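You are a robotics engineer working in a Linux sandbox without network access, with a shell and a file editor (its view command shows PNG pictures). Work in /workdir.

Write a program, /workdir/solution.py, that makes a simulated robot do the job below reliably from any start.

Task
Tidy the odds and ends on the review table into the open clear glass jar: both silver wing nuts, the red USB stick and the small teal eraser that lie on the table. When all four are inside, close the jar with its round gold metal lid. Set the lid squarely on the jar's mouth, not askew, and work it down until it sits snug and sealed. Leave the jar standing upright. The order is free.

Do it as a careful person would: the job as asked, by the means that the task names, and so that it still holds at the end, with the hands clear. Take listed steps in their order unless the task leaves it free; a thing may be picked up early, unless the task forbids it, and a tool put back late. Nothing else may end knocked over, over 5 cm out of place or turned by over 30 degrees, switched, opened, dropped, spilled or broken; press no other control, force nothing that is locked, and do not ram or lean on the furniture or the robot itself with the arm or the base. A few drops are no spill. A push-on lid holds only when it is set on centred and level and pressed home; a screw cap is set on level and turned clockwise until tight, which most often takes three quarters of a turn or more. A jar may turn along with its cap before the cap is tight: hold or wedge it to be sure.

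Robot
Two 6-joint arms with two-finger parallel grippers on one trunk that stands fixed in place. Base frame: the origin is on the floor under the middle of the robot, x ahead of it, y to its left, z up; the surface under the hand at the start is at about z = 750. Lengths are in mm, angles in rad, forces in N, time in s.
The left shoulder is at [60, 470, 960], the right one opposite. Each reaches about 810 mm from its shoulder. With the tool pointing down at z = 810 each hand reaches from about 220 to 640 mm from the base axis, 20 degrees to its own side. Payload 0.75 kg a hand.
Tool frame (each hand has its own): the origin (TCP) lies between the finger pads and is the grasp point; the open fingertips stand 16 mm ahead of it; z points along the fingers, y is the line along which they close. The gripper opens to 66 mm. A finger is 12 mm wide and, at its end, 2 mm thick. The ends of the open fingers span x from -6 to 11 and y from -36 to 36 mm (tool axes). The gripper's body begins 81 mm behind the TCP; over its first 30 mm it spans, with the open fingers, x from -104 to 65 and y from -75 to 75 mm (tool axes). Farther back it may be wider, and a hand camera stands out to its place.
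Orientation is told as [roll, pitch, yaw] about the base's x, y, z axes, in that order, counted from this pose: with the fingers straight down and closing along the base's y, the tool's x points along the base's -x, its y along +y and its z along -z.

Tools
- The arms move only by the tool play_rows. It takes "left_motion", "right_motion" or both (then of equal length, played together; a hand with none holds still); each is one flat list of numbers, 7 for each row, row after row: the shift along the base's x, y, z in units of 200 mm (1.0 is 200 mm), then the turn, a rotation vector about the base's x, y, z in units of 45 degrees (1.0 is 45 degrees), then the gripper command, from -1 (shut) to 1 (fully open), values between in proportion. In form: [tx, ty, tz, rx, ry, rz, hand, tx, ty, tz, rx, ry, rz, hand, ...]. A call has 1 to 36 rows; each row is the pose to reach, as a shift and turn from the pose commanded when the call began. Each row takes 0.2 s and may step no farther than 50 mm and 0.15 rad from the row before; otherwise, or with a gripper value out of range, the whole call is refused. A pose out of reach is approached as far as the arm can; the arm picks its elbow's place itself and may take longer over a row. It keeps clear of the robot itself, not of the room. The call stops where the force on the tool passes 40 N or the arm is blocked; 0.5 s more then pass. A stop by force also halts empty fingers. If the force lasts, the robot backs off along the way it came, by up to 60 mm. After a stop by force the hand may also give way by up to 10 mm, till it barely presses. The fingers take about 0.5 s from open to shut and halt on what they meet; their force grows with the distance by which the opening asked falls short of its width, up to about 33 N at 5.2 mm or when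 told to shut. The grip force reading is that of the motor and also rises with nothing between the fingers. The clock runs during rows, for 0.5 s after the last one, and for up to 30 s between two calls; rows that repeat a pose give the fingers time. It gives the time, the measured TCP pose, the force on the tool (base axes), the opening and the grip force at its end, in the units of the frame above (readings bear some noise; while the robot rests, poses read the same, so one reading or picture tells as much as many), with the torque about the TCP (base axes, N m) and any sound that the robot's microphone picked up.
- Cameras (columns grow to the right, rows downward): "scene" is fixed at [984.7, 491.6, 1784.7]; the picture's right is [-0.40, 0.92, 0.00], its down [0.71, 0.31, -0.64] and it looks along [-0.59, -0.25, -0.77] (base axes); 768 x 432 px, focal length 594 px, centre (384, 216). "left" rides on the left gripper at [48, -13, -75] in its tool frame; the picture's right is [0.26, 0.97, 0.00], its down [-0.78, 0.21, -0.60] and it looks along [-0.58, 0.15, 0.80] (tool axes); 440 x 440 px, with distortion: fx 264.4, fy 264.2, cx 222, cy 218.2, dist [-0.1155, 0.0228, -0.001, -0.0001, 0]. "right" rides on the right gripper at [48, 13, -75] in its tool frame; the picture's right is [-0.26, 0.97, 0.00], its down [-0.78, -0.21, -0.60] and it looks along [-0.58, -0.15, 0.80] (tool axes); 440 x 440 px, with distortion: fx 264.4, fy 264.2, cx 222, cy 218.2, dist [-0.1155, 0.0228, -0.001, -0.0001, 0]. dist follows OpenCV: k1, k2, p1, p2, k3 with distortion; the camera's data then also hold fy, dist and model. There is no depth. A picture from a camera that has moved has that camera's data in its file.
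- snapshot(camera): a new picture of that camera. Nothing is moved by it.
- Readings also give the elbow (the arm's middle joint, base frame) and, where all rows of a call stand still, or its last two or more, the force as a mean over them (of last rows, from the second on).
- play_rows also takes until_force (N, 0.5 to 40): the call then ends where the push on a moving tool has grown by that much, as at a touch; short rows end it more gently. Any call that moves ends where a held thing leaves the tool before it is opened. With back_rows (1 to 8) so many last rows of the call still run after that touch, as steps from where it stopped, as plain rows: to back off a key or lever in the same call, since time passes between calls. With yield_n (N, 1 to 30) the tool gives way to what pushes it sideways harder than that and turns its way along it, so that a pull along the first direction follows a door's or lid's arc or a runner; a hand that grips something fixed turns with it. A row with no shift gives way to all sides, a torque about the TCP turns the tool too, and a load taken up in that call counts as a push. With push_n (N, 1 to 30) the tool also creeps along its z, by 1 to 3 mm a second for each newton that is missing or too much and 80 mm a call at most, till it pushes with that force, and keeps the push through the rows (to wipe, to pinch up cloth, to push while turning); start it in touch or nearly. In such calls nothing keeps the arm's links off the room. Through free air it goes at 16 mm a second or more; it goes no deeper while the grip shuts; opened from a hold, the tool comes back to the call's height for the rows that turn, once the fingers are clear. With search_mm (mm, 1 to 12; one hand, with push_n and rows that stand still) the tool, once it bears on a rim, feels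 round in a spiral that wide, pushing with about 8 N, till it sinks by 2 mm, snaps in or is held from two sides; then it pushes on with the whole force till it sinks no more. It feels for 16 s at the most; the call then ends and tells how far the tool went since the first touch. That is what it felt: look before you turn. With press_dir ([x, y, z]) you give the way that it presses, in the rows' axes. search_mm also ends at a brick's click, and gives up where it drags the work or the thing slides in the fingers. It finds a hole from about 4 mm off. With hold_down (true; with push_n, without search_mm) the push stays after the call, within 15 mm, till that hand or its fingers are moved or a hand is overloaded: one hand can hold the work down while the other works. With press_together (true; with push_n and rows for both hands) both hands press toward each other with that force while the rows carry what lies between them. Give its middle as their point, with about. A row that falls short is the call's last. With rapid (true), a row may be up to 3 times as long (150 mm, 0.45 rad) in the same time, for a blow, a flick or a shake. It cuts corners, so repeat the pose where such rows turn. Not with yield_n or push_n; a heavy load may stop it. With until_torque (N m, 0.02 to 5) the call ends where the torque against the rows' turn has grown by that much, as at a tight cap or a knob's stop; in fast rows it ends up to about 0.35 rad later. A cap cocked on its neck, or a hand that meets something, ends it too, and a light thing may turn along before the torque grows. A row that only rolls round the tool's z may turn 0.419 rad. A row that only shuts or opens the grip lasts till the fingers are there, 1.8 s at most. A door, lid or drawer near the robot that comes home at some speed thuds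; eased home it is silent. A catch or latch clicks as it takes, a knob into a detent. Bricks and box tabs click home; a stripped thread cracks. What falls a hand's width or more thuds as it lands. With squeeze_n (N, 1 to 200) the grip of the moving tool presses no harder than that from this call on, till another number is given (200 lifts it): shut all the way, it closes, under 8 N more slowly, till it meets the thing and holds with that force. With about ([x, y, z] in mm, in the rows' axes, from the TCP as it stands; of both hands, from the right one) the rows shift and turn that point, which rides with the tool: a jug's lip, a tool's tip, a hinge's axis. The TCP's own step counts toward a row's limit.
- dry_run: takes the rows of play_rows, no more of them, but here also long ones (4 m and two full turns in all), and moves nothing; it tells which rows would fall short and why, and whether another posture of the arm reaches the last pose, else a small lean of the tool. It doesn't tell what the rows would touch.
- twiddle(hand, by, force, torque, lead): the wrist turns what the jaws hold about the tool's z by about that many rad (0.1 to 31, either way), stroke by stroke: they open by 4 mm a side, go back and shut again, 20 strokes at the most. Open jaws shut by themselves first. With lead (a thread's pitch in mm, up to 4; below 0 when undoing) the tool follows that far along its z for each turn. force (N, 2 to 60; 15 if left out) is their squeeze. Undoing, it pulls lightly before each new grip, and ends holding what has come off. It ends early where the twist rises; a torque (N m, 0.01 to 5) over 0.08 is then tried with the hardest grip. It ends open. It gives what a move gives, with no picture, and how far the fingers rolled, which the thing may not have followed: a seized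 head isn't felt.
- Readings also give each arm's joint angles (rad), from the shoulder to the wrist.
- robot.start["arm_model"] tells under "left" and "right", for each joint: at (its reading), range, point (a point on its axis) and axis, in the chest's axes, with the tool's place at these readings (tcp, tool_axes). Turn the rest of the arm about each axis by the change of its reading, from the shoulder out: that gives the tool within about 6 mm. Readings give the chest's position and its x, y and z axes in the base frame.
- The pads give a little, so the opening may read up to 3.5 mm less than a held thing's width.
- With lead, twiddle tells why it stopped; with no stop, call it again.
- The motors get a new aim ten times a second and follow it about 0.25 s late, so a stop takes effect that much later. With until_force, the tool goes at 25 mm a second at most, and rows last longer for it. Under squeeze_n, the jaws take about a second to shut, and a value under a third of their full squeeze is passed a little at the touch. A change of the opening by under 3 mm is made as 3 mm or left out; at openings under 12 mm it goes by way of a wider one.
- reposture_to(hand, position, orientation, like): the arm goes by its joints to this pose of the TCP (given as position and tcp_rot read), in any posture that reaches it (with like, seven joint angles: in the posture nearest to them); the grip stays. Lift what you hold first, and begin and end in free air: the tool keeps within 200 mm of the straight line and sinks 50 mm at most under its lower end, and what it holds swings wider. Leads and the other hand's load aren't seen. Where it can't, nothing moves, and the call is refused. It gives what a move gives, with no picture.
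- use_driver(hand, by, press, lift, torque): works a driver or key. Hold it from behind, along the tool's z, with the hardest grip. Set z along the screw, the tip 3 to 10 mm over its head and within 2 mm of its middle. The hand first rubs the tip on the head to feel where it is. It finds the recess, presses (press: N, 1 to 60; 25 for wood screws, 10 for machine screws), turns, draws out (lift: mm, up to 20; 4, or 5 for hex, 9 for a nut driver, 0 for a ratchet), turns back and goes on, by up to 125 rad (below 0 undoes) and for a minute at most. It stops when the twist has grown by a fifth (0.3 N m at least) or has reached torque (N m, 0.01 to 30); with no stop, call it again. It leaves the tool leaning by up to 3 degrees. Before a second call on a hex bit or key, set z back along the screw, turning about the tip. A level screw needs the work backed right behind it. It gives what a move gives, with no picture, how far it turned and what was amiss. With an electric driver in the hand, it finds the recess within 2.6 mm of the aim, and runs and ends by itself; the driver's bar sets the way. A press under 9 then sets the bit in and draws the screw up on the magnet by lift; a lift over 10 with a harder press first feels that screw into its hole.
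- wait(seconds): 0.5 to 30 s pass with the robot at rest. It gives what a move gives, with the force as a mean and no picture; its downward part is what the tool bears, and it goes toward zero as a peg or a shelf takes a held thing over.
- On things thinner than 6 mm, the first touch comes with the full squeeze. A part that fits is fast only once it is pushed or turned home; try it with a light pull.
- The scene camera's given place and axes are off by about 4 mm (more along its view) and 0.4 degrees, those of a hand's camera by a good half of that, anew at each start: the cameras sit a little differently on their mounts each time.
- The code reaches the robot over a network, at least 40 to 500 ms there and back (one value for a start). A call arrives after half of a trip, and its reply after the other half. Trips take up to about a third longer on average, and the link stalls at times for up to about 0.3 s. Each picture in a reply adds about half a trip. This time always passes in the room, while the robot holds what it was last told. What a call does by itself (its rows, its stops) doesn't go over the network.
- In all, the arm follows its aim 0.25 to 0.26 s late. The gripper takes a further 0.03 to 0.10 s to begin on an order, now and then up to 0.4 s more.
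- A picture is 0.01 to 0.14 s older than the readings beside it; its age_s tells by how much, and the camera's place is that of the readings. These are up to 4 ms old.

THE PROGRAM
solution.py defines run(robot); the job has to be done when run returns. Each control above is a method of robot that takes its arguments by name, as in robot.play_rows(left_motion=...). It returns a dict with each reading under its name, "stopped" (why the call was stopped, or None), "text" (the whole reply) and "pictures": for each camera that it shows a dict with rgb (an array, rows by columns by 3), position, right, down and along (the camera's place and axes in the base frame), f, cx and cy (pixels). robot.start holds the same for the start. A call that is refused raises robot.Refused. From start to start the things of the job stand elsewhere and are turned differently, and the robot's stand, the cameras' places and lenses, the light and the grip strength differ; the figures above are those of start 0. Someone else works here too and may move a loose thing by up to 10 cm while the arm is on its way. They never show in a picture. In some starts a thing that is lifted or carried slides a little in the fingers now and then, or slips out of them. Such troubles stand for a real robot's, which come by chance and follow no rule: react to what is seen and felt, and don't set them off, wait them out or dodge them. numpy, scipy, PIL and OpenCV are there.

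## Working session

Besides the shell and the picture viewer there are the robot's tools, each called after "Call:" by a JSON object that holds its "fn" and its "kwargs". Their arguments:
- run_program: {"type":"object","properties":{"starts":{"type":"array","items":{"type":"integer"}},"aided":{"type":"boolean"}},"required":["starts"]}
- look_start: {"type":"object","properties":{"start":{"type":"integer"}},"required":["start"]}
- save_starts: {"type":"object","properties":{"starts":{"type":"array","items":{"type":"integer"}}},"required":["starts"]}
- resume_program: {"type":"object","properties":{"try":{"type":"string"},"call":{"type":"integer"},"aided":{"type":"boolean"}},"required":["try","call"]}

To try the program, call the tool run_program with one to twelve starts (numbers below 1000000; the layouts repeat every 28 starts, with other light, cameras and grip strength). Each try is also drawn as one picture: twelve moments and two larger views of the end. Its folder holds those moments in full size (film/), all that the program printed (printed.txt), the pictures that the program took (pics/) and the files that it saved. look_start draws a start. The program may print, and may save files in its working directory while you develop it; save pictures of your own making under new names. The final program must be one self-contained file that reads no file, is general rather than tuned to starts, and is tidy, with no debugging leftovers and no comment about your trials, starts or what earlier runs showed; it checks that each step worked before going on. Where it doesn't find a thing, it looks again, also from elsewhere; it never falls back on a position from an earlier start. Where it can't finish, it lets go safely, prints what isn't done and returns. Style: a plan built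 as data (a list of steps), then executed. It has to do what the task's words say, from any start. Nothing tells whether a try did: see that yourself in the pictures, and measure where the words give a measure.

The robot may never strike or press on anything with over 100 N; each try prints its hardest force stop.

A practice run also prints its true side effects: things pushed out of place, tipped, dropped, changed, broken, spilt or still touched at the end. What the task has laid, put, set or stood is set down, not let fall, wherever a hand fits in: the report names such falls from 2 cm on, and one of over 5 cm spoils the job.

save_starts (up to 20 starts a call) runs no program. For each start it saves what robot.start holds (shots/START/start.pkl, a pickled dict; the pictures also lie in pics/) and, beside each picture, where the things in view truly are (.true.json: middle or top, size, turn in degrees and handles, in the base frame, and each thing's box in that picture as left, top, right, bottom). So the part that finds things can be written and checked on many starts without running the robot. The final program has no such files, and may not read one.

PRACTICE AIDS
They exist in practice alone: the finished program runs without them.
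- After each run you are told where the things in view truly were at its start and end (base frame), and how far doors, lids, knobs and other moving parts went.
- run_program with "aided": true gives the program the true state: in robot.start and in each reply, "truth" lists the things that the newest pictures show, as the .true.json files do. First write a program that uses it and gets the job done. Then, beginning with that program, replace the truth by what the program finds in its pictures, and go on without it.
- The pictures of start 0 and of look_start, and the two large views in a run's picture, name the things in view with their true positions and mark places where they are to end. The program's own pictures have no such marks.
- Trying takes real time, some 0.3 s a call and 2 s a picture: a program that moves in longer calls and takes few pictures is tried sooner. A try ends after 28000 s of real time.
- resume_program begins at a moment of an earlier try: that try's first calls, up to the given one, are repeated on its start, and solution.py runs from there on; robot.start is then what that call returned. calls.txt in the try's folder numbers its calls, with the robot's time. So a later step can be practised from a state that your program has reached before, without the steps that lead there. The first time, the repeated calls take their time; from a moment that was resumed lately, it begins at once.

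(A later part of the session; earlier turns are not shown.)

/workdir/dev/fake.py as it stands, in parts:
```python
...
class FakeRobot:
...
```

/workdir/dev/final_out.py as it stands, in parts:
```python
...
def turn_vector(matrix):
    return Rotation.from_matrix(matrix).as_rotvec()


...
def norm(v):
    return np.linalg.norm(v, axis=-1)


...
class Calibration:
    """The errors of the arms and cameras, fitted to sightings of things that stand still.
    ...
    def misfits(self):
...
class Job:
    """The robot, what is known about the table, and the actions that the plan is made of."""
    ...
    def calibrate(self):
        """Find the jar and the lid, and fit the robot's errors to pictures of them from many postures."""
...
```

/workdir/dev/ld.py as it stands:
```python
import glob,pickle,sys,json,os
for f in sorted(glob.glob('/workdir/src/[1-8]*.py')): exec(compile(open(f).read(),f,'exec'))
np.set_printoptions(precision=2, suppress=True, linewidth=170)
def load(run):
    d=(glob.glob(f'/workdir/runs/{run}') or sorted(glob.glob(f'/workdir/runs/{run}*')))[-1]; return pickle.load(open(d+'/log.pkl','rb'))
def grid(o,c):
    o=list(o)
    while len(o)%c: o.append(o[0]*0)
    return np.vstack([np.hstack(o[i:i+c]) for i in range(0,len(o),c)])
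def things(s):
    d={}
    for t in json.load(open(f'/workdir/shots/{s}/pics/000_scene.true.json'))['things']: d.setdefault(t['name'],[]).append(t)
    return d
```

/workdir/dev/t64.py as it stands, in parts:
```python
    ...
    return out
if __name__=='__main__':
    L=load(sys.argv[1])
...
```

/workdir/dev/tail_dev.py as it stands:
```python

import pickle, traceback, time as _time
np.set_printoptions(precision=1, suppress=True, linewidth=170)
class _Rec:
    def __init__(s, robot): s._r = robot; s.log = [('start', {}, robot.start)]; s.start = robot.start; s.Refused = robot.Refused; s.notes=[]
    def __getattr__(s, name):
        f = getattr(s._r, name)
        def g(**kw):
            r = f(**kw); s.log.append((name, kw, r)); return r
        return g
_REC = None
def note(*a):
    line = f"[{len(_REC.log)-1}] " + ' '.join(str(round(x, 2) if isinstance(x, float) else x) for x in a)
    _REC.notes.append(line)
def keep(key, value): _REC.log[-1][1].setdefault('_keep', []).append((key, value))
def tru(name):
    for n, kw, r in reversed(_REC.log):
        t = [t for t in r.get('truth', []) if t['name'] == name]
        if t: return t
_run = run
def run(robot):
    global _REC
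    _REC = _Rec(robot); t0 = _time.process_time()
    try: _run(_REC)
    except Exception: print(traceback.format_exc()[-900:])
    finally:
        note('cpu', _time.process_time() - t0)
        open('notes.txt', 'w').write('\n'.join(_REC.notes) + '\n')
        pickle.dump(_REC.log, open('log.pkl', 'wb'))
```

```bash
cd /workdir; cat src/10_geometry.py src/20_pictures.py
```

```text
"""Put two wing nuts, a USB stick and an eraser into a glass jar and press its lid on.

Lengths are in mm and angles in rad, in the robot's base frame. The arms' readings are off by
millimetres and degrees, so the program first calibrates both arms on the jar and the lid.
The job itself is the list PLAN at the end of this file.
"""
import itertools
from dataclasses import dataclass, field, replace
from typing import Callable

import cv2
import numpy as np
from scipy.optimize import least_squares
from scipy.spatial.transform import Rotation

# ---------------------------------------------------------------- geometry

TABLE = 750.0
UP = np.array([0.0, 0.0, 1.0])
WORK_AREA = (np.array([200.0, -580.0]), np.array([700.0, 580.0]))
JAR_RADIUS, JAR_BORE, JAR_HEIGHT = 42.5, 39.4, 94.0
JAR_FLOOR, RIM = TABLE + 5, TABLE + JAR_HEIGHT
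LID_RADIUS, LID_HEIGHT, PLUG_RADIUS, PLUG_HEIGHT = 42.5, 25.0, 37.0, 10.0
TIMER_RADIUS, TIMER_TOP = 31.0, TABLE + 62.0

UPPER_ARM, FOREARM, HAND = 305.9, 300.0, 199.7
SHOULDER = {"left": np.array([60.0, 470.0, 960.0]), "right": np.array([60.0, -470.0, 960.0])}
SIDE = {"left": 1, "right": -1}
JOINT_LIMITS = np.array([[-3.0, 3.0], [-3.1, -0.2], [0.2, 2.85], [-3.0, 3.0], [-1.78, 2.15], [-2.95, 2.95]])
TOOL_DOWN = np.diag([-1.0, 1.0, -1.0])
FLANGE = np.array([[0.0, 0.0, 1.0], [0.0, 1.0, 0.0], [-1.0, 0.0, 0.0]])
OPEN = 66.0
TIP = np.array([2.5, 0.0, 16.5])
# Sections of a finger in tool axes: z, x from, x to, and y from, y to beyond half the opening.
FINGER = np.array([[16.5, -2.5, 7.5, 0, 2.5], [-12, -12, 16, 2.7, 14.6], [-29, -18, 22, 4.4, 22],
                   [-45, -25, 29, 5.9, 27], [-54, -20, 24, 6.8, 28], [-80, -20, 24, 8, 28]])
# Boxes of the gripper's body in tool axes: rail, front bracket, camera and wrist.
BODY = [((-34, 36), (-75, 75), (-115, -81)), ((-110, -34), (-40, 40), (-138, -86)),
        ((36, 65), (-35, 35), (-111, -79)), ((-35, 35), (-38, 38), (-230, -115))]


class Failure(Exception):
    """A step that did not work."""


class Slipped(Failure):
    """A held thing has left the fingers."""


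def turn(vector):
    return Rotation.from_rotvec(vector).as_matrix()


def turn_vector(matrix):
    return Rotation.from_matrix(matrix).as_rotvec()


def rot_x(a):
    return np.array([[1, 0, 0], [0, np.cos(a), -np.sin(a)], [0, np.sin(a), np.cos(a)]])


def rot_y(a):
    return np.array([[np.cos(a), 0, np.sin(a)], [0, 1, 0], [-np.sin(a), 0, np.cos(a)]])


def rot_z(a):
    return np.array([[np.cos(a), -np.sin(a), 0], [np.sin(a), np.cos(a), 0], [0, 0, 1]])


def norm(v):
    return np.linalg.norm(v, axis=-1)


def unit(v):
    return v / np.maximum(norm(v), 1e-9)[..., None]


def heading(a):
    return np.array([np.cos(a), np.sin(a), 0.0])


def at_height(p, z):
    return np.array([p[0], p[1], z], float)


def apart(a, b):
    """Distance seen from above."""
    return float(np.hypot(a[0] - b[0], a[1] - b[1]))


def bearing(side, p):
    return np.arctan2(p[1] - SHOULDER[side][1], p[0] - SHOULDER[side][0])


def attitude(azimuth, lean, roll=0.0):
    """Tool axes: leaning from straight down toward the azimuth, then rolled about the fingers."""
    return rot_z(azimuth) @ rot_y(-lean) @ TOOL_DOWN @ rot_z(roll)


def forward(side, q):
    upper = rot_z(q[0]) @ rot_y(q[1])
    fore = upper @ rot_y(q[2])
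    hand = fore @ rot_x(q[3]) @ rot_y(q[4]) @ rot_x(q[5])
    return SHOULDER[side] + UPPER_ARM * upper[:, 0] + FOREARM * fore[:, 0] + HAND * hand[:, 0], hand @ FLANGE


def inverse(side, p, axes, like=None):
    """Joint angles for a pose, with the wrist nearest to `like` or else least rolled; None if too far."""
    w = p - HAND * axes[:, 2] - SHOULDER[side]
    cosine = (w @ w - UPPER_ARM ** 2 - FOREARM ** 2) / (2 * UPPER_ARM * FOREARM)
    if abs(cosine) > 1:
        return None
    elbow, base = np.arccos(cosine), np.arctan2(w[1], w[0])
    shoulder = (np.arctan2(-w[2], np.hypot(w[0], w[1]))
                - np.arctan2(FOREARM * np.sin(elbow), UPPER_ARM + FOREARM * cosine))
    m = (rot_z(base) @ rot_y(shoulder + elbow)).T @ axes @ FLANGE.T
    options = [np.array([base, shoulder, elbow, np.arctan2(s * m[1, 0], -s * m[2, 0]),
                         s * np.arccos(np.clip(m[0, 0], -1, 1)), np.arctan2(s * m[0, 1], s * m[0, 2])])
               for s in (1, -1)]
    return min(options, key=lambda q: abs(q[3]) if like is None else np.abs(q - like)[3:].sum())


def read_pose(reply, side):
    axes = Rotation.from_euler("xyz", reply[side + "_tcp_rot"]).as_matrix() @ TOOL_DOWN
    return np.array(reply[side + "_position"], float), axes


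def read_joints(reply, side):
    j, s = reply[side + "_joint angles"], -SIDE[side]
    q = np.array([s * j[0], j[1] - 1.3744, j[3] - 0.196, s * j[4], j[5], s * j[6]])
    finer = inverse(side, *read_pose(reply, side), like=q)
    return finer if finer is not None and np.abs(finer - q).max() < 0.02 else q


def rings(profile, count=64):
    """Points of a body of revolution, from (radius, height) pairs."""
    a = np.linspace(0, 2 * np.pi, count, endpoint=False)
    return np.concatenate([np.c_[r * np.cos(a), r * np.sin(a), np.full(count, z)] for r, z in profile])


def box(xs, ys, zs, spacing=1e3):
    grid = [np.linspace(a, b, int((b - a) // spacing) + 2) for a, b in (xs, ys, zs)]
    points = np.array(list(itertools.product(*grid)), float)
    return points[((points == points.min(0)) | (points == points.max(0))).any(1)]


def finger_points(opening, side):
    z = np.linspace(FINGER[0, 0], FINGER[-1, 0], 25)
    x0, x1, y0, y1 = (np.interp(-z, -FINGER[:, 0], FINGER[:, k]) for k in range(1, 5))
    return np.concatenate([np.c_[x0 + t * (x1 - x0), side * (opening / 2 + y), z]
                           for t in (0, 0.25, 0.5, 0.75, 1) for y in (y0, y1)])


BODY_POINTS = np.concatenate([box(*b, spacing=18) for b in BODY])
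LID_POINTS = rings([(PLUG_RADIUS, 0), (LID_RADIUS, PLUG_HEIGHT), (LID_RADIUS, LID_HEIGHT)], 16)


def hand_points(opening):
    return np.concatenate([finger_points(opening, 1), finger_points(opening, -1), BODY_POINTS])


@dataclass
class Post:
    """An upright cylinder on the table that the hands keep clear of."""
    place: np.ndarray
    radius: float
    top: float


def clearance(points, posts):
    least = 100.0
    for post in posts:
        out, over = norm(points[:, :2] - post.place[:2]) - post.radius, points[:, 2] - post.top
        gap = np.hypot(np.maximum(out, 0), np.maximum(over, 0)) + np.minimum(np.maximum(out, over), 0)
        least = min(least, gap.min())
    return least


# ---------------------------------------------------------------- pictures

CAMERA_MOUNT = {"left": (np.array([47.7, -12.6, -74.6]), turn(np.radians([31.17, 23.98, -72.44]))),
                "right": (np.array([47.7, 12.6, -74.8]), turn(np.radians([25.68, 33.35, -100.82])))}


class Camera:
    """A lens and its place; `axes` holds the picture's right, down and along as rows."""

    def __init__(self, picture):
        self.place = np.array(picture["position"], float)
        self.axes = Rotation.from_matrix([picture[k] for k in ("right", "down", "along")]).as_matrix()
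        self.focal = np.array([picture["f"], picture.get("fy", picture["f"])], float)
        self.centre = np.array([picture["cx"], picture["cy"]], float) - 0.5
        self.dist = np.array(picture.get("dist", np.zeros(5)), float)

    def flat(self, points):
        q = (points - self.place) @ self.axes.T
        return q[..., :2] / np.maximum(q[..., 2:], 1.0)

    def bulge(self, u):
        k1, k2, _, _, k3 = self.dist
        r = np.minimum((u * u).sum(-1, keepdims=True), 4)
        return 1 + r * (k1 + r * (k2 + r * k3))

    def pixel(self, points):
        u = self.flat(points)
        skew = self.dist[[3, 2]]
        shear = 2 * u * (u @ skew)[..., None] + (u * u).sum(-1, keepdims=True) * skew
        return self.centre + self.focal * (u * self.bulge(u) + shear)

    def ray(self, pixels):
        seen = u = (np.asarray(pixels, float) - self.centre) / self.focal
        for _ in range(12):
            u = seen / self.bulge(u)
        return unit(np.concatenate([u, np.ones_like(u[..., :1])], -1) @ self.axes)

    def on_level(self, pixels, z):
        ray = self.ray(pixels)
        return self.place + ray * (z - self.place[2]) / np.minimum(ray[..., 2:], -1e-3)


class View(Camera):
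    """A picture with its colour gradients and a mask of what the robot does not hide."""

    def __init__(self, picture, name, joints=None):
        super().__init__(picture)
        self.name, self.joints = name, joints
        self.given = (self.place, self.axes)
        self.rgb = np.ascontiguousarray(picture["rgb"][..., :3], np.uint8)
        self.free = np.pad(np.ones(np.array(self.rgb.shape[:2]) - 6, np.uint8), 3)
        r, g, b = cv2.GaussianBlur(self.rgb.astype(np.float32), (0, 0), 0.8).transpose(2, 0, 1)
        self.colour = np.stack([0.7 * (r + g + b) / 3, r - g, g - b], -1)
        self.gx, self.gy = cv2.Sobel(self.colour, -1, 1, 0) / 8, cv2.Sobel(self.colour, -1, 0, 1) / 8
        self.edge_maps = {}

    def hide(self, points, margin):
        q = (points - self.place) @ self.axes.T
        ahead = (q[:, 2] > 2) & (norm(q[:, :2]) < 1.7 * q[:, 2])
        if ahead.sum() > 2:
            hull = cv2.convexHull(self.pixel(points[ahead]).astype(np.int32))
            cv2.fillPoly(self.free, [hull], 0)
            cv2.polylines(self.free, [hull], True, 0, 2 * margin)

    def shows(self, pixels):
        height, width = self.free.shape
        i = np.clip(np.round(pixels), 0, [width - 1, height - 1]).astype(int)
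        return self.free[i[..., 1], i[..., 0]] > 0


def normals(view, points, tangents, inside):
    """Unit normals in the picture to a curve, pointing toward `inside`."""
    pixels = view.pixel(points)
    d = unit(view.pixel(points + tangents / 2) - view.pixel(points - tangents / 2))
    n = np.c_[-d[:, 1], d[:, 0]]
    return n * np.sign(((view.pixel(inside) - pixels) * n).sum(1, keepdims=True))


def silhouette(view, body, count):
    """Evenly spread points on the outline of a convex body, and their inward normals."""
    u = view.flat(body)
    hull = cv2.convexHull((u * 1000).astype(np.float32), returnPoints=False)[:, 0]
    hull = np.r_[hull, hull[0]]
    arc = np.r_[0, np.cumsum(norm(np.diff(u[hull], axis=0)))]
    t = np.linspace(0, arc[-1], 2 * count + 1)
    curve = np.stack([np.interp(t, arc, body[hull, k]) for k in range(3)], -1)
    points = curve[1::2]
    return points, normals(view, points, np.diff(curve[::2], axis=0), body.mean(0))


class Outline:
    """A thing known by its edges. `tint` is the way its colour differs from what lies around it."""

    def __init__(self, name, body, tint, contrast, least_score):
        self.name, self.body, self.tint = name, body, np.array(tint)
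        self.contrast, self.least_score = contrast, least_score
        self.middle = (body.min(0) + body.max(0)) / 2

    def edges(self, view, origin, axes):
        return silhouette(view, origin + self.body @ axes.T, 110)

    def strength(self, along, across):
        size = norm(along)
        return size * np.clip(0.65 + along @ self.tint / (size + 1e-6), 0.15, 1), norm(across)

    def edge_map(self, view, sector):
        if (self, sector) not in view.edge_maps:
            c, s = np.cos(sector * np.pi / 12), np.sin(sector * np.pi / 12)
            along, across = self.strength(c * view.gx + s * view.gy, c * view.gy - s * view.gx)
            e = np.maximum(along - across, 0).astype(np.float32)
            e = cv2.GaussianBlur(e / (e + self.contrast), (0, 0), 0.8)
            view.edge_maps[self, sector] = np.where(view.free > 0, e, 0.12)
        return view.edge_maps[self, sector]

    def sweep(self, view, points, inward, radius):
        """The shift in the picture at which the edges match best, with its score."""
        total = np.zeros((2 * radius + 1,) * 2, np.float32)
        sectors = np.round(np.arctan2(inward[:, 1], inward[:, 0]) * 12 / np.pi).astype(int) % 24
        for (x, y), sector in zip(view.pixel(points), sectors):
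            total += cv2.warpAffine(self.edge_map(view, sector), np.array([[1, 0, radius - x], [0, 1, radius - y]]),
                                    total.shape, borderValue=0.12)
        y, x = np.unravel_index(total.argmax(), total.shape)
        return total.max() / len(points), np.array([x - radius, y - radius])

    def match(self, view, origin):
        """How well the picture shows the thing standing upright at just this place."""
        return self.sweep(view, *self.edges(view, origin, np.eye(3)), 2)[0]

    def search(self, view, z):
        """Sightings of the thing anywhere within the work area at this height, likeliest first."""
        matches = []
        for x, y in itertools.product(*(np.arange(a + 40, b, 80) for a, b in zip(*WORK_AREA))):
            guess = np.array([x, y, z])
            ray, pixel = guess + self.middle - view.place, view.pixel(guess + self.middle)
            if unit(ray) @ view.axes[2] > 0.7 and view.shows(pixel):
                radius = int(50 * view.focal[0] / norm(ray))
                score, shift = self.sweep(view, *self.edges(view, guess, np.eye(3)), radius)
                matches.append((score, view.on_level(pixel + shift, z + self.middle[2]) - self.middle))
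        matches.sort(key=lambda match: -match[0])
        doubt = dict(radius=6, depth=0, wobble=0.01) if view.name == "scene" else dict(radius=20, depth=0.1)
        found = [self.locate(view, guess, **doubt) for _, guess in matches[:8]]
        return sorted(filter(None, found), key=lambda seen: -seen.score)

    def snap(self, view, points, inward, reach):
        """The picture's edge near each point, whether there is one, and whether the point is in sight."""
        pixels, t = view.pixel(points), np.arange(-reach - 0.5, reach + 0.51, 0.25)
        line = (pixels[:, None] + t[None, :, None] * inward[:, None]).astype(np.float32)
        gx, gy = (cv2.remap(g, line[..., 0], line[..., 1], cv2.INTER_CUBIC) for g in (view.gx, view.gy))
        nx, ny = inward[:, None, :1], inward[:, None, 1:]
        along, across = self.strength(nx * gx + ny * gy, nx * gy - ny * gx)
        e = along[:, 1:-1]
        peak = (e >= along[:, 2:]) & (e >= along[:, :-2]) & (e > 1.3 * across[:, 1:-1])
        value = e * peak * np.exp(-0.5 * (t[1:-1] / reach) ** 2)
        hits = pixels + t[value.argmax(1) + 1, None] * inward
        in_sight = view.shows(pixels) & view.shows(hits)
        return hits, in_sight & (value.max(1) > 0.4 * self.contrast), in_sight

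    def locate(self, view, origin, axes=np.eye(3), radius=12, depth=0.04, wobble=0.05):
        """Fit the thing's place and tilt, starting from a guess; None if its edges aren't there."""
        score, guess, offset = -1, origin, axes @ self.middle
        for k in np.arange(-depth, depth + 1e-6, 0.02) + 1:
            middle = view.place + (origin + offset - view.place) * k
            match, shift = self.sweep(view, *self.edges(view, middle - offset, axes), radius)
            if match > score:
                ray = view.ray(view.pixel(middle) + shift)
                score, guess = match, view.place + ray * norm(middle - view.place) - offset
        x, spread = np.r_[guess, 0, 0], np.r_[[5 + 2 * depth * norm(guess - view.place)] * 3, wobble, wobble]
        start = x.copy()
        for reach in (4, 3, 2, 1.5):
            tilted = turn([*x[3:], 0]) @ axes
            points, inward = self.edges(view, x[:3], tilted)
            hits, found, in_sight = self.snap(view, points, inward, reach)
            if found.sum() < 20:
                return None
            own = ((points - x[:3]) @ tilted @ axes.T)[found]

            def residuals(y):
                miss = view.pixel(y[:3] + own @ turn([*y[3:], 0]).T) - hits[found]
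                return np.r_[(miss * inward[found]).sum(1), 0.5 * (y - start) / spread]

            fit = least_squares(residuals, x, loss="cauchy", f_scale=reach / 4, x_scale=[1, 1, 1, 0.01, 0.01])
            x = fit.x
        share = (np.abs(fit.fun[:-5]) < 0.9).sum() / in_sight.sum()
        if share < 0.6:
            return None
        return Sighting(view.name, view.joints, view.given, (view.place, view.axes), x[:3], turn([*x[3:], 0]) @ axes,
                        np.linalg.inv(fit.jac.T @ fit.jac) * 0.6 ** 2, score, share, in_sight.mean())


class JarOutline(Outline):
    """The jar also shows the near side of its mouth."""

    def edges(self, view, origin, axes):
        points, inward = super().edges(view, origin, axes)
        eye = (view.place - origin) @ axes
        if norm(eye[:2]) < 60 or eye[2] < JAR_HEIGHT + 15:
            return points, inward
        a = np.arctan2(eye[1], eye[0]) + np.linspace(-0.75, 0.75, 30) * np.arccos(JAR_RADIUS / norm(eye[:2]))
        radial, mouth = np.c_[np.cos(a), np.sin(a), 0 * a] @ axes.T, origin + JAR_HEIGHT * axes[:, 2]
        lip = mouth + JAR_BORE * radial
        return np.r_[points, lip], np.r_[inward, -normals(view, lip, np.cross(axes[:, 2], radial), mouth)]


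class EdgeOnOutline(Outline):
    """A disc seen edge-on shows its distance by its two short sides, so these get most of the points."""

    def edges(self, view, origin, axes):
        points, inward = silhouette(view, origin + self.body @ axes.T, 330)
        chosen = (np.abs((points - origin) @ axes[:, 2] - self.middle[2]) < 5.5) | (np.arange(330) % 5 == 0)
        return points[chosen], inward[chosen]


class FingerOutline(Outline):
    """Three straight edges of each open finger, in tool axes."""
    LINES = [((8.21, 3.24, 15.29), (13.82, 14.55, -11.85), 25), ((7.48, 0.05, 16.72), (-2.51, 0.01, 16.4), 10),
             ((-2.43, 0.19, 14.47), (-20.19, 5.02, -35.98), 30)]

    def edges(self, view, origin, axes):
        points = np.concatenate([np.linspace(a, b, n) for a, b, n in self.LINES]) + [0, OPEN / 2, 0]
        tangents = np.concatenate([np.tile(unit(np.subtract(b, a)), (n, 1)) for a, b, n in self.LINES])
        inside = np.tile([0, OPEN / 2 + 8, -15], (len(points), 1))
        points, tangents, inside = (np.r_[a, a * [1, -1, 1]] @ axes.T for a in (points, tangents, inside))
        return origin + points, normals(view, origin + points, tangents, origin + inside)


@dataclass
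class Sighting:
    """A thing's pose as one picture shows it, with the camera's pose as given and as then assumed."""
    camera: str
    joints: np.ndarray
    given: tuple
    assumed: tuple
    origin: np.ndarray
    axes: np.ndarray
    covariance: np.ndarray
    score: float
    share: float
    in_sight: float

    def tilt(self):
        return float(np.arccos(np.clip(self.axes[2, 2], -1, 1)))

    def on_level(self, z):
        """The best place given that the thing stands upright at this height."""
        known = np.r_[z - self.origin[2], self.axes[1, 2], -self.axes[0, 2]]
        doubt = self.covariance[2:, 2:] + np.diag([0.7, 0.005, 0.005]) ** 2
        return at_height(self.origin[:2] + self.covariance[:2, 2:] @ np.linalg.solve(doubt, known), z)


JAR = JarOutline("jar", rings([(39.8, 0.4), (41.9, 1.3), (42.6, 3.4), (42.6, 93.6), (41.8, 94.5)]),
                 (-0.2, -1, 0), 3.0, 0.2)
LID = Outline("lid", rings([(41.4, 9.4), (42.4, 10.4), (42.4, 23.1), (40.9, 24.6)]), (0, -0.4, 1), 5.0, 0.4)
HELD_LID = EdgeOnOutline("lid", rings([(41.4, 10), (42.4, 11), (42.4, 23.1), (40.9, 24.6)]), LID.tint, 5.0, 0.4)
FINGERS = FingerOutline("fingers", np.zeros((1, 3)), (-0.7, -0.7, 0), 5.0, 0.0)
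```

View /workdir/runs/033_start202/pics/004_scene.png

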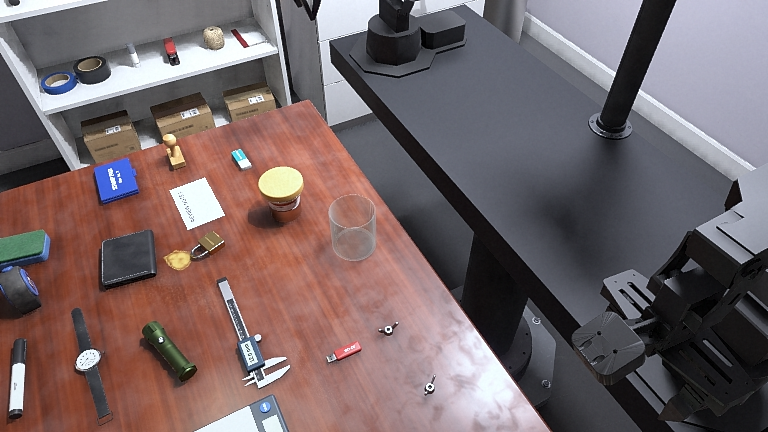

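```bash
cd /workdir; cat dev/build.sh; ls dev; cat dev/tail.py 2>/dev/null | head -80; cat dev/final.py
```

```text
#!/bin/bash
cd /workdir; cat "$@" dev/tail_dev.py > solution.py; python3 -m py_compile solution.py
70_job_nudge.py.bak
a1.py
base.py
build.sh
cal.pkl
cam.py
crops.py
data.py
e1.py
e2.py
e3.py
ends.py
fake.py
final.py
final_out.py
hv.py
job0.py
kin.py
kinds0.py
ld.py
lj.py
mkreplay.py
mkresume.py
mkresume2.py
mont.py
moved.py
one.py
show.py
sum.py
t1.py
t10.py
t11.py
t12.py
t13.py
t14.py
t15.py
t16.py
t17.py
t18.py
t19.py
t2.py
t20.py
t21.py
t22.py
t23.py
t24.py
t25.py
t26.py
t27.py
t28.py
t29.py
t3.py
t30.py
t31.py
t32.py
t33.py
t34.py
t35.py
t36.py
t37.py
t38.py
t39.py
t4.py
t40.py
t41.py
t42.py
t43.py
t44.py
t45.py
t46.py
t47.py
t48.py
t49.py
t5.py
t50.py
t51.py
t52.py
t53.py
t54.py
t55.py
t56.py
t57.py
t58.py
t59.py
t6.py
t60.py
t61.py
t62.py
t63.py
t64.py
t65.py
t66.py
t67.py
t68.py
t69.py
t7.py
t8.py
t9.py
tail_dev.py
vis.py
x1.py
x10.py
x2.py
x3.py
x4.py
x5.py
x6.py
x7.py
x8.py
x9.py
xp.py
xr.py
import ast,glob
src=''.join(open(f).read() for f in sorted(glob.glob('/workdir/src/[1-8]*.py')))
def isnote(n): return isinstance(n,ast.Expr) and isinstance(n.value,ast.Call) and getattr(n.value.func,'id','') in('note','keep')
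drop=set()
for n in ast.walk(ast.parse(src)):
    if isnote(n) or (isinstance(n,ast.If) and not n.orelse and all(map(isnote,n.body))): drop|=set(range(n.lineno,n.end_lineno+1))
out=''.join(l for k,l in enumerate(src.splitlines(True),1) if k not in drop and '# DEV' not in l).rstrip()+'\n'
open('/workdir/dev/final_out.py','w').write(out)
t=ast.parse(out)
names={n.id for n in ast.walk(t) if isinstance(n,ast.Name) and isinstance(n.ctx,ast.Load)}|{n.attr for n in ast.walk(t) if isinstance(n,ast.Attribute) and isinstance(n.ctx,ast.Load)}
defs={n.name for n in ast.walk(t) if isinstance(n,(ast.FunctionDef,ast.ClassDef))}|{n.id for n in ast.walk(t) if isinstance(n,ast.Name) and isinstance(n.ctx,ast.Store)}|{n.attr for n in ast.walk(t) if isinstance(n,ast.Attribute) and isinstance(n.ctx,ast.Store)}
print('unused',defs-names,'| lines',out.count('\n'),'| long',[k for k,l in enumerate(out.splitlines(),1) if len(l)>120],'| note' , 'note(' in out, 'keep(' in out)
for f in ast.walk(t):
    if isinstance(f,ast.FunctionDef):
        st={n.id for n in ast.walk(f) if isinstance(n,ast.Name) and isinstance(n.ctx,ast.Store)}|{a.arg for a in f.args.args}
        ld={n.id for n in ast.walk(f) if isinstance(n,ast.Name) and isinstance(n.ctx,ast.Load)}
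        if st-ld-{'_','self'}: print(f.name,st-ld-{'_','self'})
```

```bash
cd /workdir; cat dev/tail_dev.py; cp solution.py dev/final_033.py; dev/build.sh src/[1-8]*.py; cat dev/sum.py dev/show.py dev/ends.py
```

```text
import pickle, traceback, time as _time
np.set_printoptions(precision=1, suppress=True, linewidth=170)
class _Rec:
    def __init__(s, robot): s._r = robot; s.log = [('start', {}, robot.start)]; s.start = robot.start; s.Refused = robot.Refused; s.notes=[]
    def __getattr__(s, name):
        f = getattr(s._r, name)
        def g(**kw):
            r = f(**kw); s.log.append((name, kw, r)); return r
        return g
_REC = None
def note(*a):
    line = f"[{len(_REC.log)-1}] " + ' '.join(str(round(x, 2) if isinstance(x, float) else x) for x in a)
    _REC.notes.append(line)
def keep(key, value): _REC.log[-1][1].setdefault('_keep', []).append((key, value))
def tru(name):
    for n, kw, r in reversed(_REC.log):
        t = [t for t in r.get('truth', []) if t['name'] == name]
        if t: return t
_run = run
def run(robot):
    global _REC
    _REC = _Rec(robot); t0 = _time.process_time()
    try: _run(_REC)
    except Exception: print(traceback.format_exc()[-900:])
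    finally:
        note('cpu', _time.process_time() - t0)
        open('notes.txt', 'w').write('\n'.join(_REC.notes) + '\n')
        pickle.dump(_REC.log, open('log.pkl', 'wb'))
from ld import *
import re
for d in sorted(glob.glob(f'/workdir/runs/{sys.argv[1]}*')):
    if not os.path.exists(d+'/notes.txt'): print(d,'no notes'); continue
    print('#',os.path.basename(d))
    for l in open(d+'/notes.txt'):
        if re.search(sys.argv[2],l): print('  ',re.sub(r' +',' ',l.replace('array','').rstrip())[:int(sys.argv[3]) if len(sys.argv)>3 else 150])
import sys
from ld import *
# show.py run cols scale idx...
L=load(sys.argv[1]);o=[];sc=float(sys.argv[3])
for i in map(int,sys.argv[4:]):
    for h,pic in L[i][2]['pictures'].items():
        if i==0 and h!='scene': continue
        im=pic['rgb'][...,::-1]
        im=im[::-1,::-1] if h!='scene' else cv2.copyMakeBorder(im[:,164:604],0,8,0,0,0)
        im=cv2.resize(im,None,fx=sc,fy=sc,interpolation=cv2.INTER_CUBIC if sc>1 else cv2.INTER_AREA);cv2.putText(im,f'{i} {h}',(4,14),0,.5,(0,255,255));o.append(im)
cv2.imwrite('/workdir/pics/a.png',grid(o,int(sys.argv[2])))
from ld import *
import re
o=[]
for d in sorted(glob.glob(f'/workdir/runs/{sys.argv[1]}*')):
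    L=pickle.load(open(d+'/log.pkl','rb')); N=open(d+'/notes.txt').read()
    a=int(re.findall(r'\[(\d+)\] jar \[',N)[-1]); b=int(re.findall(r'\[(\d+)\] lid (?:left|right)',N)[-1])
    for i in (a,b):
        im=list(L[i][2]['pictures'].values())[0]['rgb'][::-1,::-1,::-1]
        im=np.ascontiguousarray(im[220:440,115:325]); cv2.putText(im,d.split('start')[-1],(4,14),0,.5,(0,255,255)); o.append(im)
cv2.imwrite('/workdir/pics/a.png',grid(o,6))
```

Call:
{"fn": "run_program", "kwargs": {"starts": [202,207]}}

```text
start 202: the program ran to its end; ended at 364 s after 122 calls; force stops 0; side effects: none; picture: runs/034_start202/film.png
truly, at the start (base frame, mm): wing nut middle [417.0, 169.0, 760.0], turned -4.0 degrees; glass storage jar middle [385.0, -29.0, 797.0], turned -156.0 degrees; wing nut middle [408.0, 288.0, 760.0], turned 34.0 degrees; usb stick middle [500.0, 171.0, 754.0], turned -1.0 degrees; eraser middle [504.0, -359.0, 756.0], turned 95.0 degrees; lid middle [470.0, -170.0, 825.0], turned -90.0 degrees; dial middle [470.0, -170.0, 798.0], turned to 0.0 degrees (shut 0.0, open 355.0); kitchen timer middle [470.0, -170.0, 767.0], turned -90.0 degrees; calliper slider middle [633.0, 106.0, 757.0], slid to 12.0 (shut 0.0, open 145.0); padlock middle [640.0, -150.0, 757.0], turned -70.0 degrees; digital calliper middle [624.0, 49.0, 754.0], turned -90.0 degrees; tare button middle [644.0, 204.0, 768.0], slid to -0.0 (shut 0.0, open 2.0); index card middle [625.0, -280.0, 751.0], turned -87.0 degrees; scale power button middle [644.0, 296.0, 768.0], slid to -0.0 (shut 0.0, open 2.0)
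truly, at the end (base frame, mm): wing nut middle [417.0, 169.0, 760.0], turned -4.0 degrees; glass storage jar middle [385.0, -29.0, 797.0], turned -156.0 degrees; wing nut middle [408.0, 288.0, 760.0], turned 34.0 degrees; usb stick middle [500.0, 171.0, 754.0], turned -1.0 degrees; eraser middle [504.0, -359.0, 756.0], turned 95.0 degrees; lid middle [470.0, -170.0, 825.0], turned -90.0 degrees; dial middle [470.0, -170.0, 798.0], turned to 0.0 degrees (shut 0.0, open 355.0); rubber stamp middle [630.0, -430.0, 785.0], turned -90.0 degrees; kitchen timer middle [470.0, -170.0, 767.0], turned -90.0 degrees
truly, parts that move: dial turns from 0 (shut) to 355 (open) degrees: 0 at the start, 0 to 0 on the way, 0 at the end; calliper slider slides from 0 (shut) to 145 (open) mm: 12 at the start, 12 to 12 on the way, 12 at the end; tare button slides from 0 (shut) to 2 (open) mm: -0 at the start, -0 to -0 on the way, -0 at the end; scale power button slides from 0 (shut) to 2 (open) mm: -0 at the start, -0 to -0 on the way, -0 at the end; ink pad lid turns from 0 (shut) to 150 (open) degrees: -0 at the start, -0 to -0 on the way, -0 at the end; torch button slides from 0 (shut) to 2 (open) mm: -0 at the start, -0 to -0 on the way, -0 at the end
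Trying to find the jar and the lid, and calibrate on them: the pictures of the jar and the lid don't agree.
Trying to find the jar and the lid, and calibrate on them: the pictures of the jar and the lid don't agree.
Trying to find the jar and the lid, and calibrate on them: the pictures of the jar and the lid don't agree.
Trying to find the jar and the lid, and calibrate on them: the pictures of the jar and the lid don't agree.
Not done: find the jar and the lid, and calibrate on them; put the eraser into the jar; put the USB stick into the jar; put one wing nut into the jar; put the other wing nut into the jar; make sure that nothing has missed the jar; set the lid on the jar; square the lid in the jar's mouth; press the lid home.

start 207: the program ran to its end; ended at 368 s after 164 calls; force stops 0; side effects: none; picture: runs/034_start207/film.png
truly, at the start (base frame, mm): wing nut middle [277.0, 185.0, 760.0], turned -130.0 degrees; glass storage jar middle [293.0, -24.0, 797.0], turned -157.0 degrees; wing nut middle [383.0, 133.0, 760.0], turned -169.0 degrees; usb stick middle [443.0, 304.0, 754.0], turned 120.0 degrees; eraser middle [297.0, -268.0, 756.0], turned -7.0 degrees; lid middle [420.0, -170.0, 825.0], turned -90.0 degrees; dial middle [420.0, -170.0, 798.0], turned to 0.0 degrees (shut 0.0, open 355.0); kitchen timer middle [420.0, -170.0, 767.0], turned -90.0 degrees; tare button middle [594.0, 204.0, 768.0], slid to -0.0 (shut 0.0, open 2.0); scale power button middle [594.0, 296.0, 768.0], slid to -0.0 (shut 0.0, open 2.0); padlock middle [590.0, -150.0, 757.0], turned -70.0 degrees; calliper slider middle [583.0, 106.0, 757.0], slid to 12.0 (shut 0.0, open 145.0); digital calliper middle [574.0, 49.0, 754.0], turned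 -90.0 degrees; digital scale middle [650.0, 250.0, 760.0], turned -90.0 degrees; index card middle [575.0, -280.0, 751.0], turned -87.0 degrees
truly, at the end (base frame, mm): wing nut middle [269.0, -44.0, 765.0], turned -54.0 degrees; glass storage jar middle [293.0, -24.0, 797.0], turned -157.0 degrees; wing nut middle [274.0, -32.0, 770.0], turned 125.0 degrees; usb stick middle [302.0, -22.0, 771.0], turned 136.0 degrees; eraser middle [291.0, -22.0, 761.0], turned 57.0 degrees; rubber stamp middle [580.0, -430.0, 785.0], turned -90.0 degrees; dial middle [420.0, -170.0, 798.0], turned to 0.0 degrees (shut 0.0, open 355.0); kitchen timer middle [420.0, -170.0, 767.0], turned -90.0 degrees; index card middle [575.0, -280.0, 751.0], turned -87.0 degrees
truly, parts that move: dial turns from 0 (shut) to 355 (open) degrees: 0 at the start, 0 to 0 on the way, 0 at the end; tare button slides from 0 (shut) to 2 (open) mm: -0 at the start, -0 to -0 on the way, -0 at the end; scale power button slides from 0 (shut) to 2 (open) mm: -0 at the start, -0 to -0 on the way, -0 at the end; calliper slider slides from 0 (shut) to 145 (open) mm: 12 at the start, 12 to 12 on the way, 12 at the end; small carton lid turns from 0 (shut) to 150 (open) degrees: -0 at the start, -0 to -0 on the way, -0 at the end; ink pad lid turns from 0 (shut) to 150 (open) degrees: -0 at the start, -0 to -0 on the way, -0 at the end; torch button slides from 0 (shut) to 2 (open) mm: -0 at the start, -0 to -0 on the way, -0 at the end
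The jar is filled and sealed.
```

```bash
cd /workdir/dev; python3 sum.py 034_start202 '.' 260 | head -30; python3 sum.py 034_start207 'lid|hold|push|!!|below' 200 | tail -30
```

```text
# 034_start202
   [0] == find the jar and the lid, and calibrate on them
   [30] misfit [ 3.5 4. 0.9 1.7 0.7 1.8 1. 2.2 0.7 2.4 1.4 2.6 1.3 1.1 0.3 16.6 0.6 4.9 13.7] [389.2 -28.4 750. ] [ 473.5 -169.1 750. ]
   [32] !! the pictures of the jar and the lid don't agree
   [32] == find the jar and the lid, and calibrate on them
   [60] misfit [ 3.1 9.9 0.9 3.6 0.8 2. 1. 3.1 0.5 16.4 2.8 0.8 0.9 4.8 14.1 1.1 2.9 18.5] [385.2 -28.2 750. ] [ 470.7 -168. 750. ]
   [62] !! the pictures of the jar and the lid don't agree
   [62] == find the jar and the lid, and calibrate on them
   [90] misfit [ 2.9 4.1 0.9 0.9 0.9 2. 0.9 3.8 0.6 3.2 1.5 3.6 0.7 1.2 4.8 15.5 4.9 8.5 15.3] [386.3 -28.8 750. ] [ 471.5 -168.7 750. ]
   [92] !! the pictures of the jar and the lid don't agree
   [92] == find the jar and the lid, and calibrate on them
   [120] misfit [ 3.1 3.8 0.6 2.7 0.7 1.9 0.8 4. 0.5 1.7 1.3 3.3 1. 0.8 1.3 17. 7.1 5.6 11.8] [389.6 -29.3 750. ] [ 473.8 -170. 750. ]
   [122] !! the pictures of the jar and the lid don't agree
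   [122] == set down what is held
   [122] == set down what is held
   [122] == set down what is held
   [122] == set down what is held
   [122] == set down what is held
   [122] == set down what is held
   [122] == set down what is held
   [122] == set down what is held
   [122] == set down what is held
   [122] == take the hands clear
   [122] cpu 45.44
# 034_start207
   [0] == find the jar and the lid, and calibrate on them
   [128] == set the lid on the jar
   [135] lid right [-0.4 -0.1 0.3] [-0.2 0.2 0. ] 1.0 0.71 1.0
   [137] lid in [-0.2 -0.9 -1.4] 45.0 [ 98.7 108.4 83.6 91.4 126. 125.2] 39.66 right
   [138] lid grip [ 0.3 -0.5 -0.6] 24.3
   [140] lid right [-0.3 -0.2 0.8] [-3.1 2.7 -0. ] 0.93 0.55 0.88
   [140] hold [ 2.6 -10.7 45.5] [ 0.7 99.8 -6.2]
   [144] lid right [0.5 0.4 1. ] [-11.8 5.9 -0.1] 0.85 0.51 0.88
   [144] hold [ 2.3 -10.3 46.2] [ 0.8 99.8 -6.3]
   [144] below (([0.8, 0.6, 0. ]), np.float64(1.0))
   [149] lid down [ 0.3 0.2 -1.4] 24.3
   [152] == square the lid in the jar's mouth
   [156] lid right [ 1.2 2.7 -1.4] [ 0.2 -0.2 0. ] 0.99 0.74 1.0
   [156] == press the lid home
   [160] push 3 [-0.9 1. 1.2] snap
   [163] lid right [-0.3 -1.9 -2.5] [ 0.5 -0.6 0. ] 0.98 0.7 1.0
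```

View /workdir/runs/034_start207/film.png

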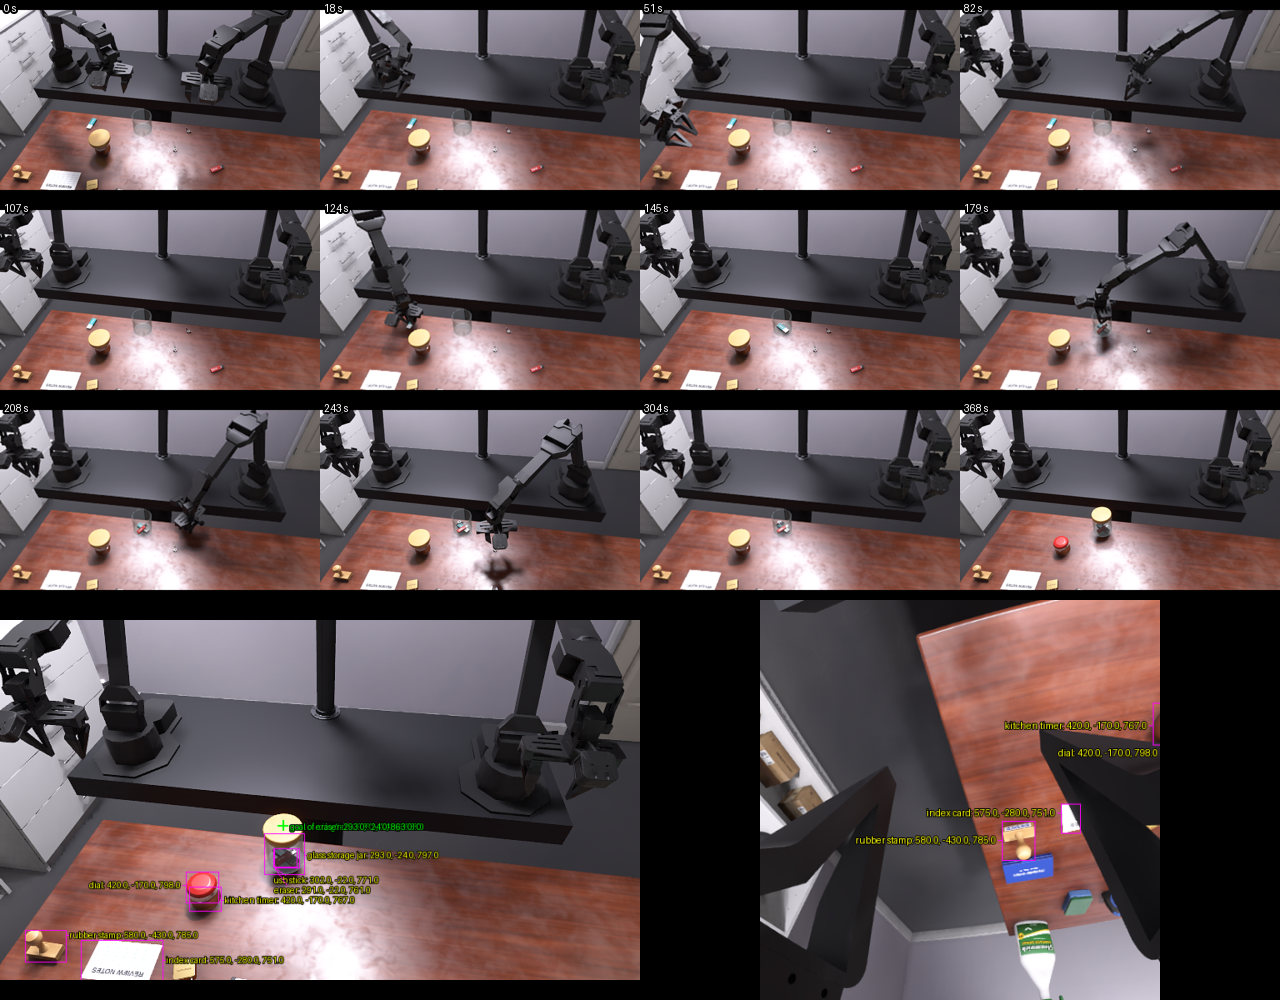

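```bash
cd /workdir/dev; cat ld.py fake.py | head -120; python3 - <<'E'
from ld import *
L=load('034_start202')
print([(i,kw.get('camera')) for i,(n,kw,r) in enumerate(L[:33]) if n=='snapshot'])
E
```

```text
import glob,pickle,sys,json,os
for f in sorted(glob.glob('/workdir/src/[1-8]*.py')): exec(compile(open(f).read(),f,'exec'))
np.set_printoptions(precision=2, suppress=True, linewidth=170)
def load(run):
    d=(glob.glob(f'/workdir/runs/{run}') or sorted(glob.glob(f'/workdir/runs/{run}*')))[-1]; return pickle.load(open(d+'/log.pkl','rb'))
def grid(o,c):
    o=list(o)
    while len(o)%c: o.append(o[0]*0)
    return np.vstack([np.hstack(o[i:i+c]) for i in range(0,len(o),c)])
def things(s):
    d={}
    for t in json.load(open(f'/workdir/shots/{s}/pics/000_scene.true.json'))['things']: d.setdefault(t['name'],[]).append(t)
    return d
from ld import *
def note(*a): pass
def keep(*a): pass
class FakeRobot:
    def __init__(s,st): s.start=st
def fakejob(jar,timer):
    st=pickle.load(open('/workdir/shots/0/start.pkl','rb')); j=Job(FakeRobot(st))
    j.jar=Post(at_height(jar,TABLE),JAR_RADIUS,RIM); j.timer=Post(at_height(timer,TABLE),LID_RADIUS,TIMER_TOP+LID_HEIGHT); return j
[(3, 'scene'), (4, 'scene'), (7, 'right'), (9, 'right'), (11, 'right'), (13, 'right'), (15, 'right'), (17, 'right'), (20, 'left'), (22, 'left'), (24, 'left'), (26, 'left'), (28, 'left'), (30, 'left'), (32, 'scene')]
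```

```bash
cd /workdir/dev; python3 show.py 034_start202 3 1 20 22 24 26 28 30; cat > t70.py <<'E'
# replay calibrate from a log
from fake import *
def replay(run, first=0, verbose=True):
    L=load(run)
    cal=Calibration()
    snaps=[(i,kw['camera'],r) for i,(n,kw,r) in enumerate(L) if n=='snapshot' and i>first]
    return L,snaps
if __name__=='__main__':
    L,snaps=replay(sys.argv[1],int(sys.argv[2]))
    j=Job(FakeRobot(L[0][2]))
    it=iter(snaps); idx=[]
    def call(control,**kw):
        i,c,r=next(it); assert c==kw['camera'],(c,kw); j.reading=r if 'time' in r else L[i-1][2]; idx.append(i); return r
    j.call=call; j.bring=lambda *a:None; j.clear_hands=lambda:None
    add=Calibration.add
    def add2(s,seen,l): seen.i=idx[-1]; add(s,seen,l)
    Calibration.add=add2
    try: j.calibrate()
    except Failure as f: print(f)
    c=j.calibration
    for (s,l,w),m in zip(c.sightings,c.misfits()): print(s.i,s.camera,l,s.origin,np.degrees(turn_vector(s.axes)),round(s.share,2),round(float(s.score),2),round(s.in_sight,2),m,round(norm(m),1))
    print({k:v/c.SPREAD[k] for k,v in c.error.items()}, c.mount_shifts)
E
python3 t70.py 034_start202 0
```

```text
Traceback (most recent call last):
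  File "/workdir/dev/t70.py", line 18, in <module>
    try: j.calibrate()
         ~~~~~~~~~~~^^
  File "/workdir/src/70_job.py", line 202, in calibrate
    note('misfit', norm(calibration.misfits()), self.jar.place, self.timer.place)
    ^^^^
NameError: name 'note' is not defined. Did you mean: 'None'?
```

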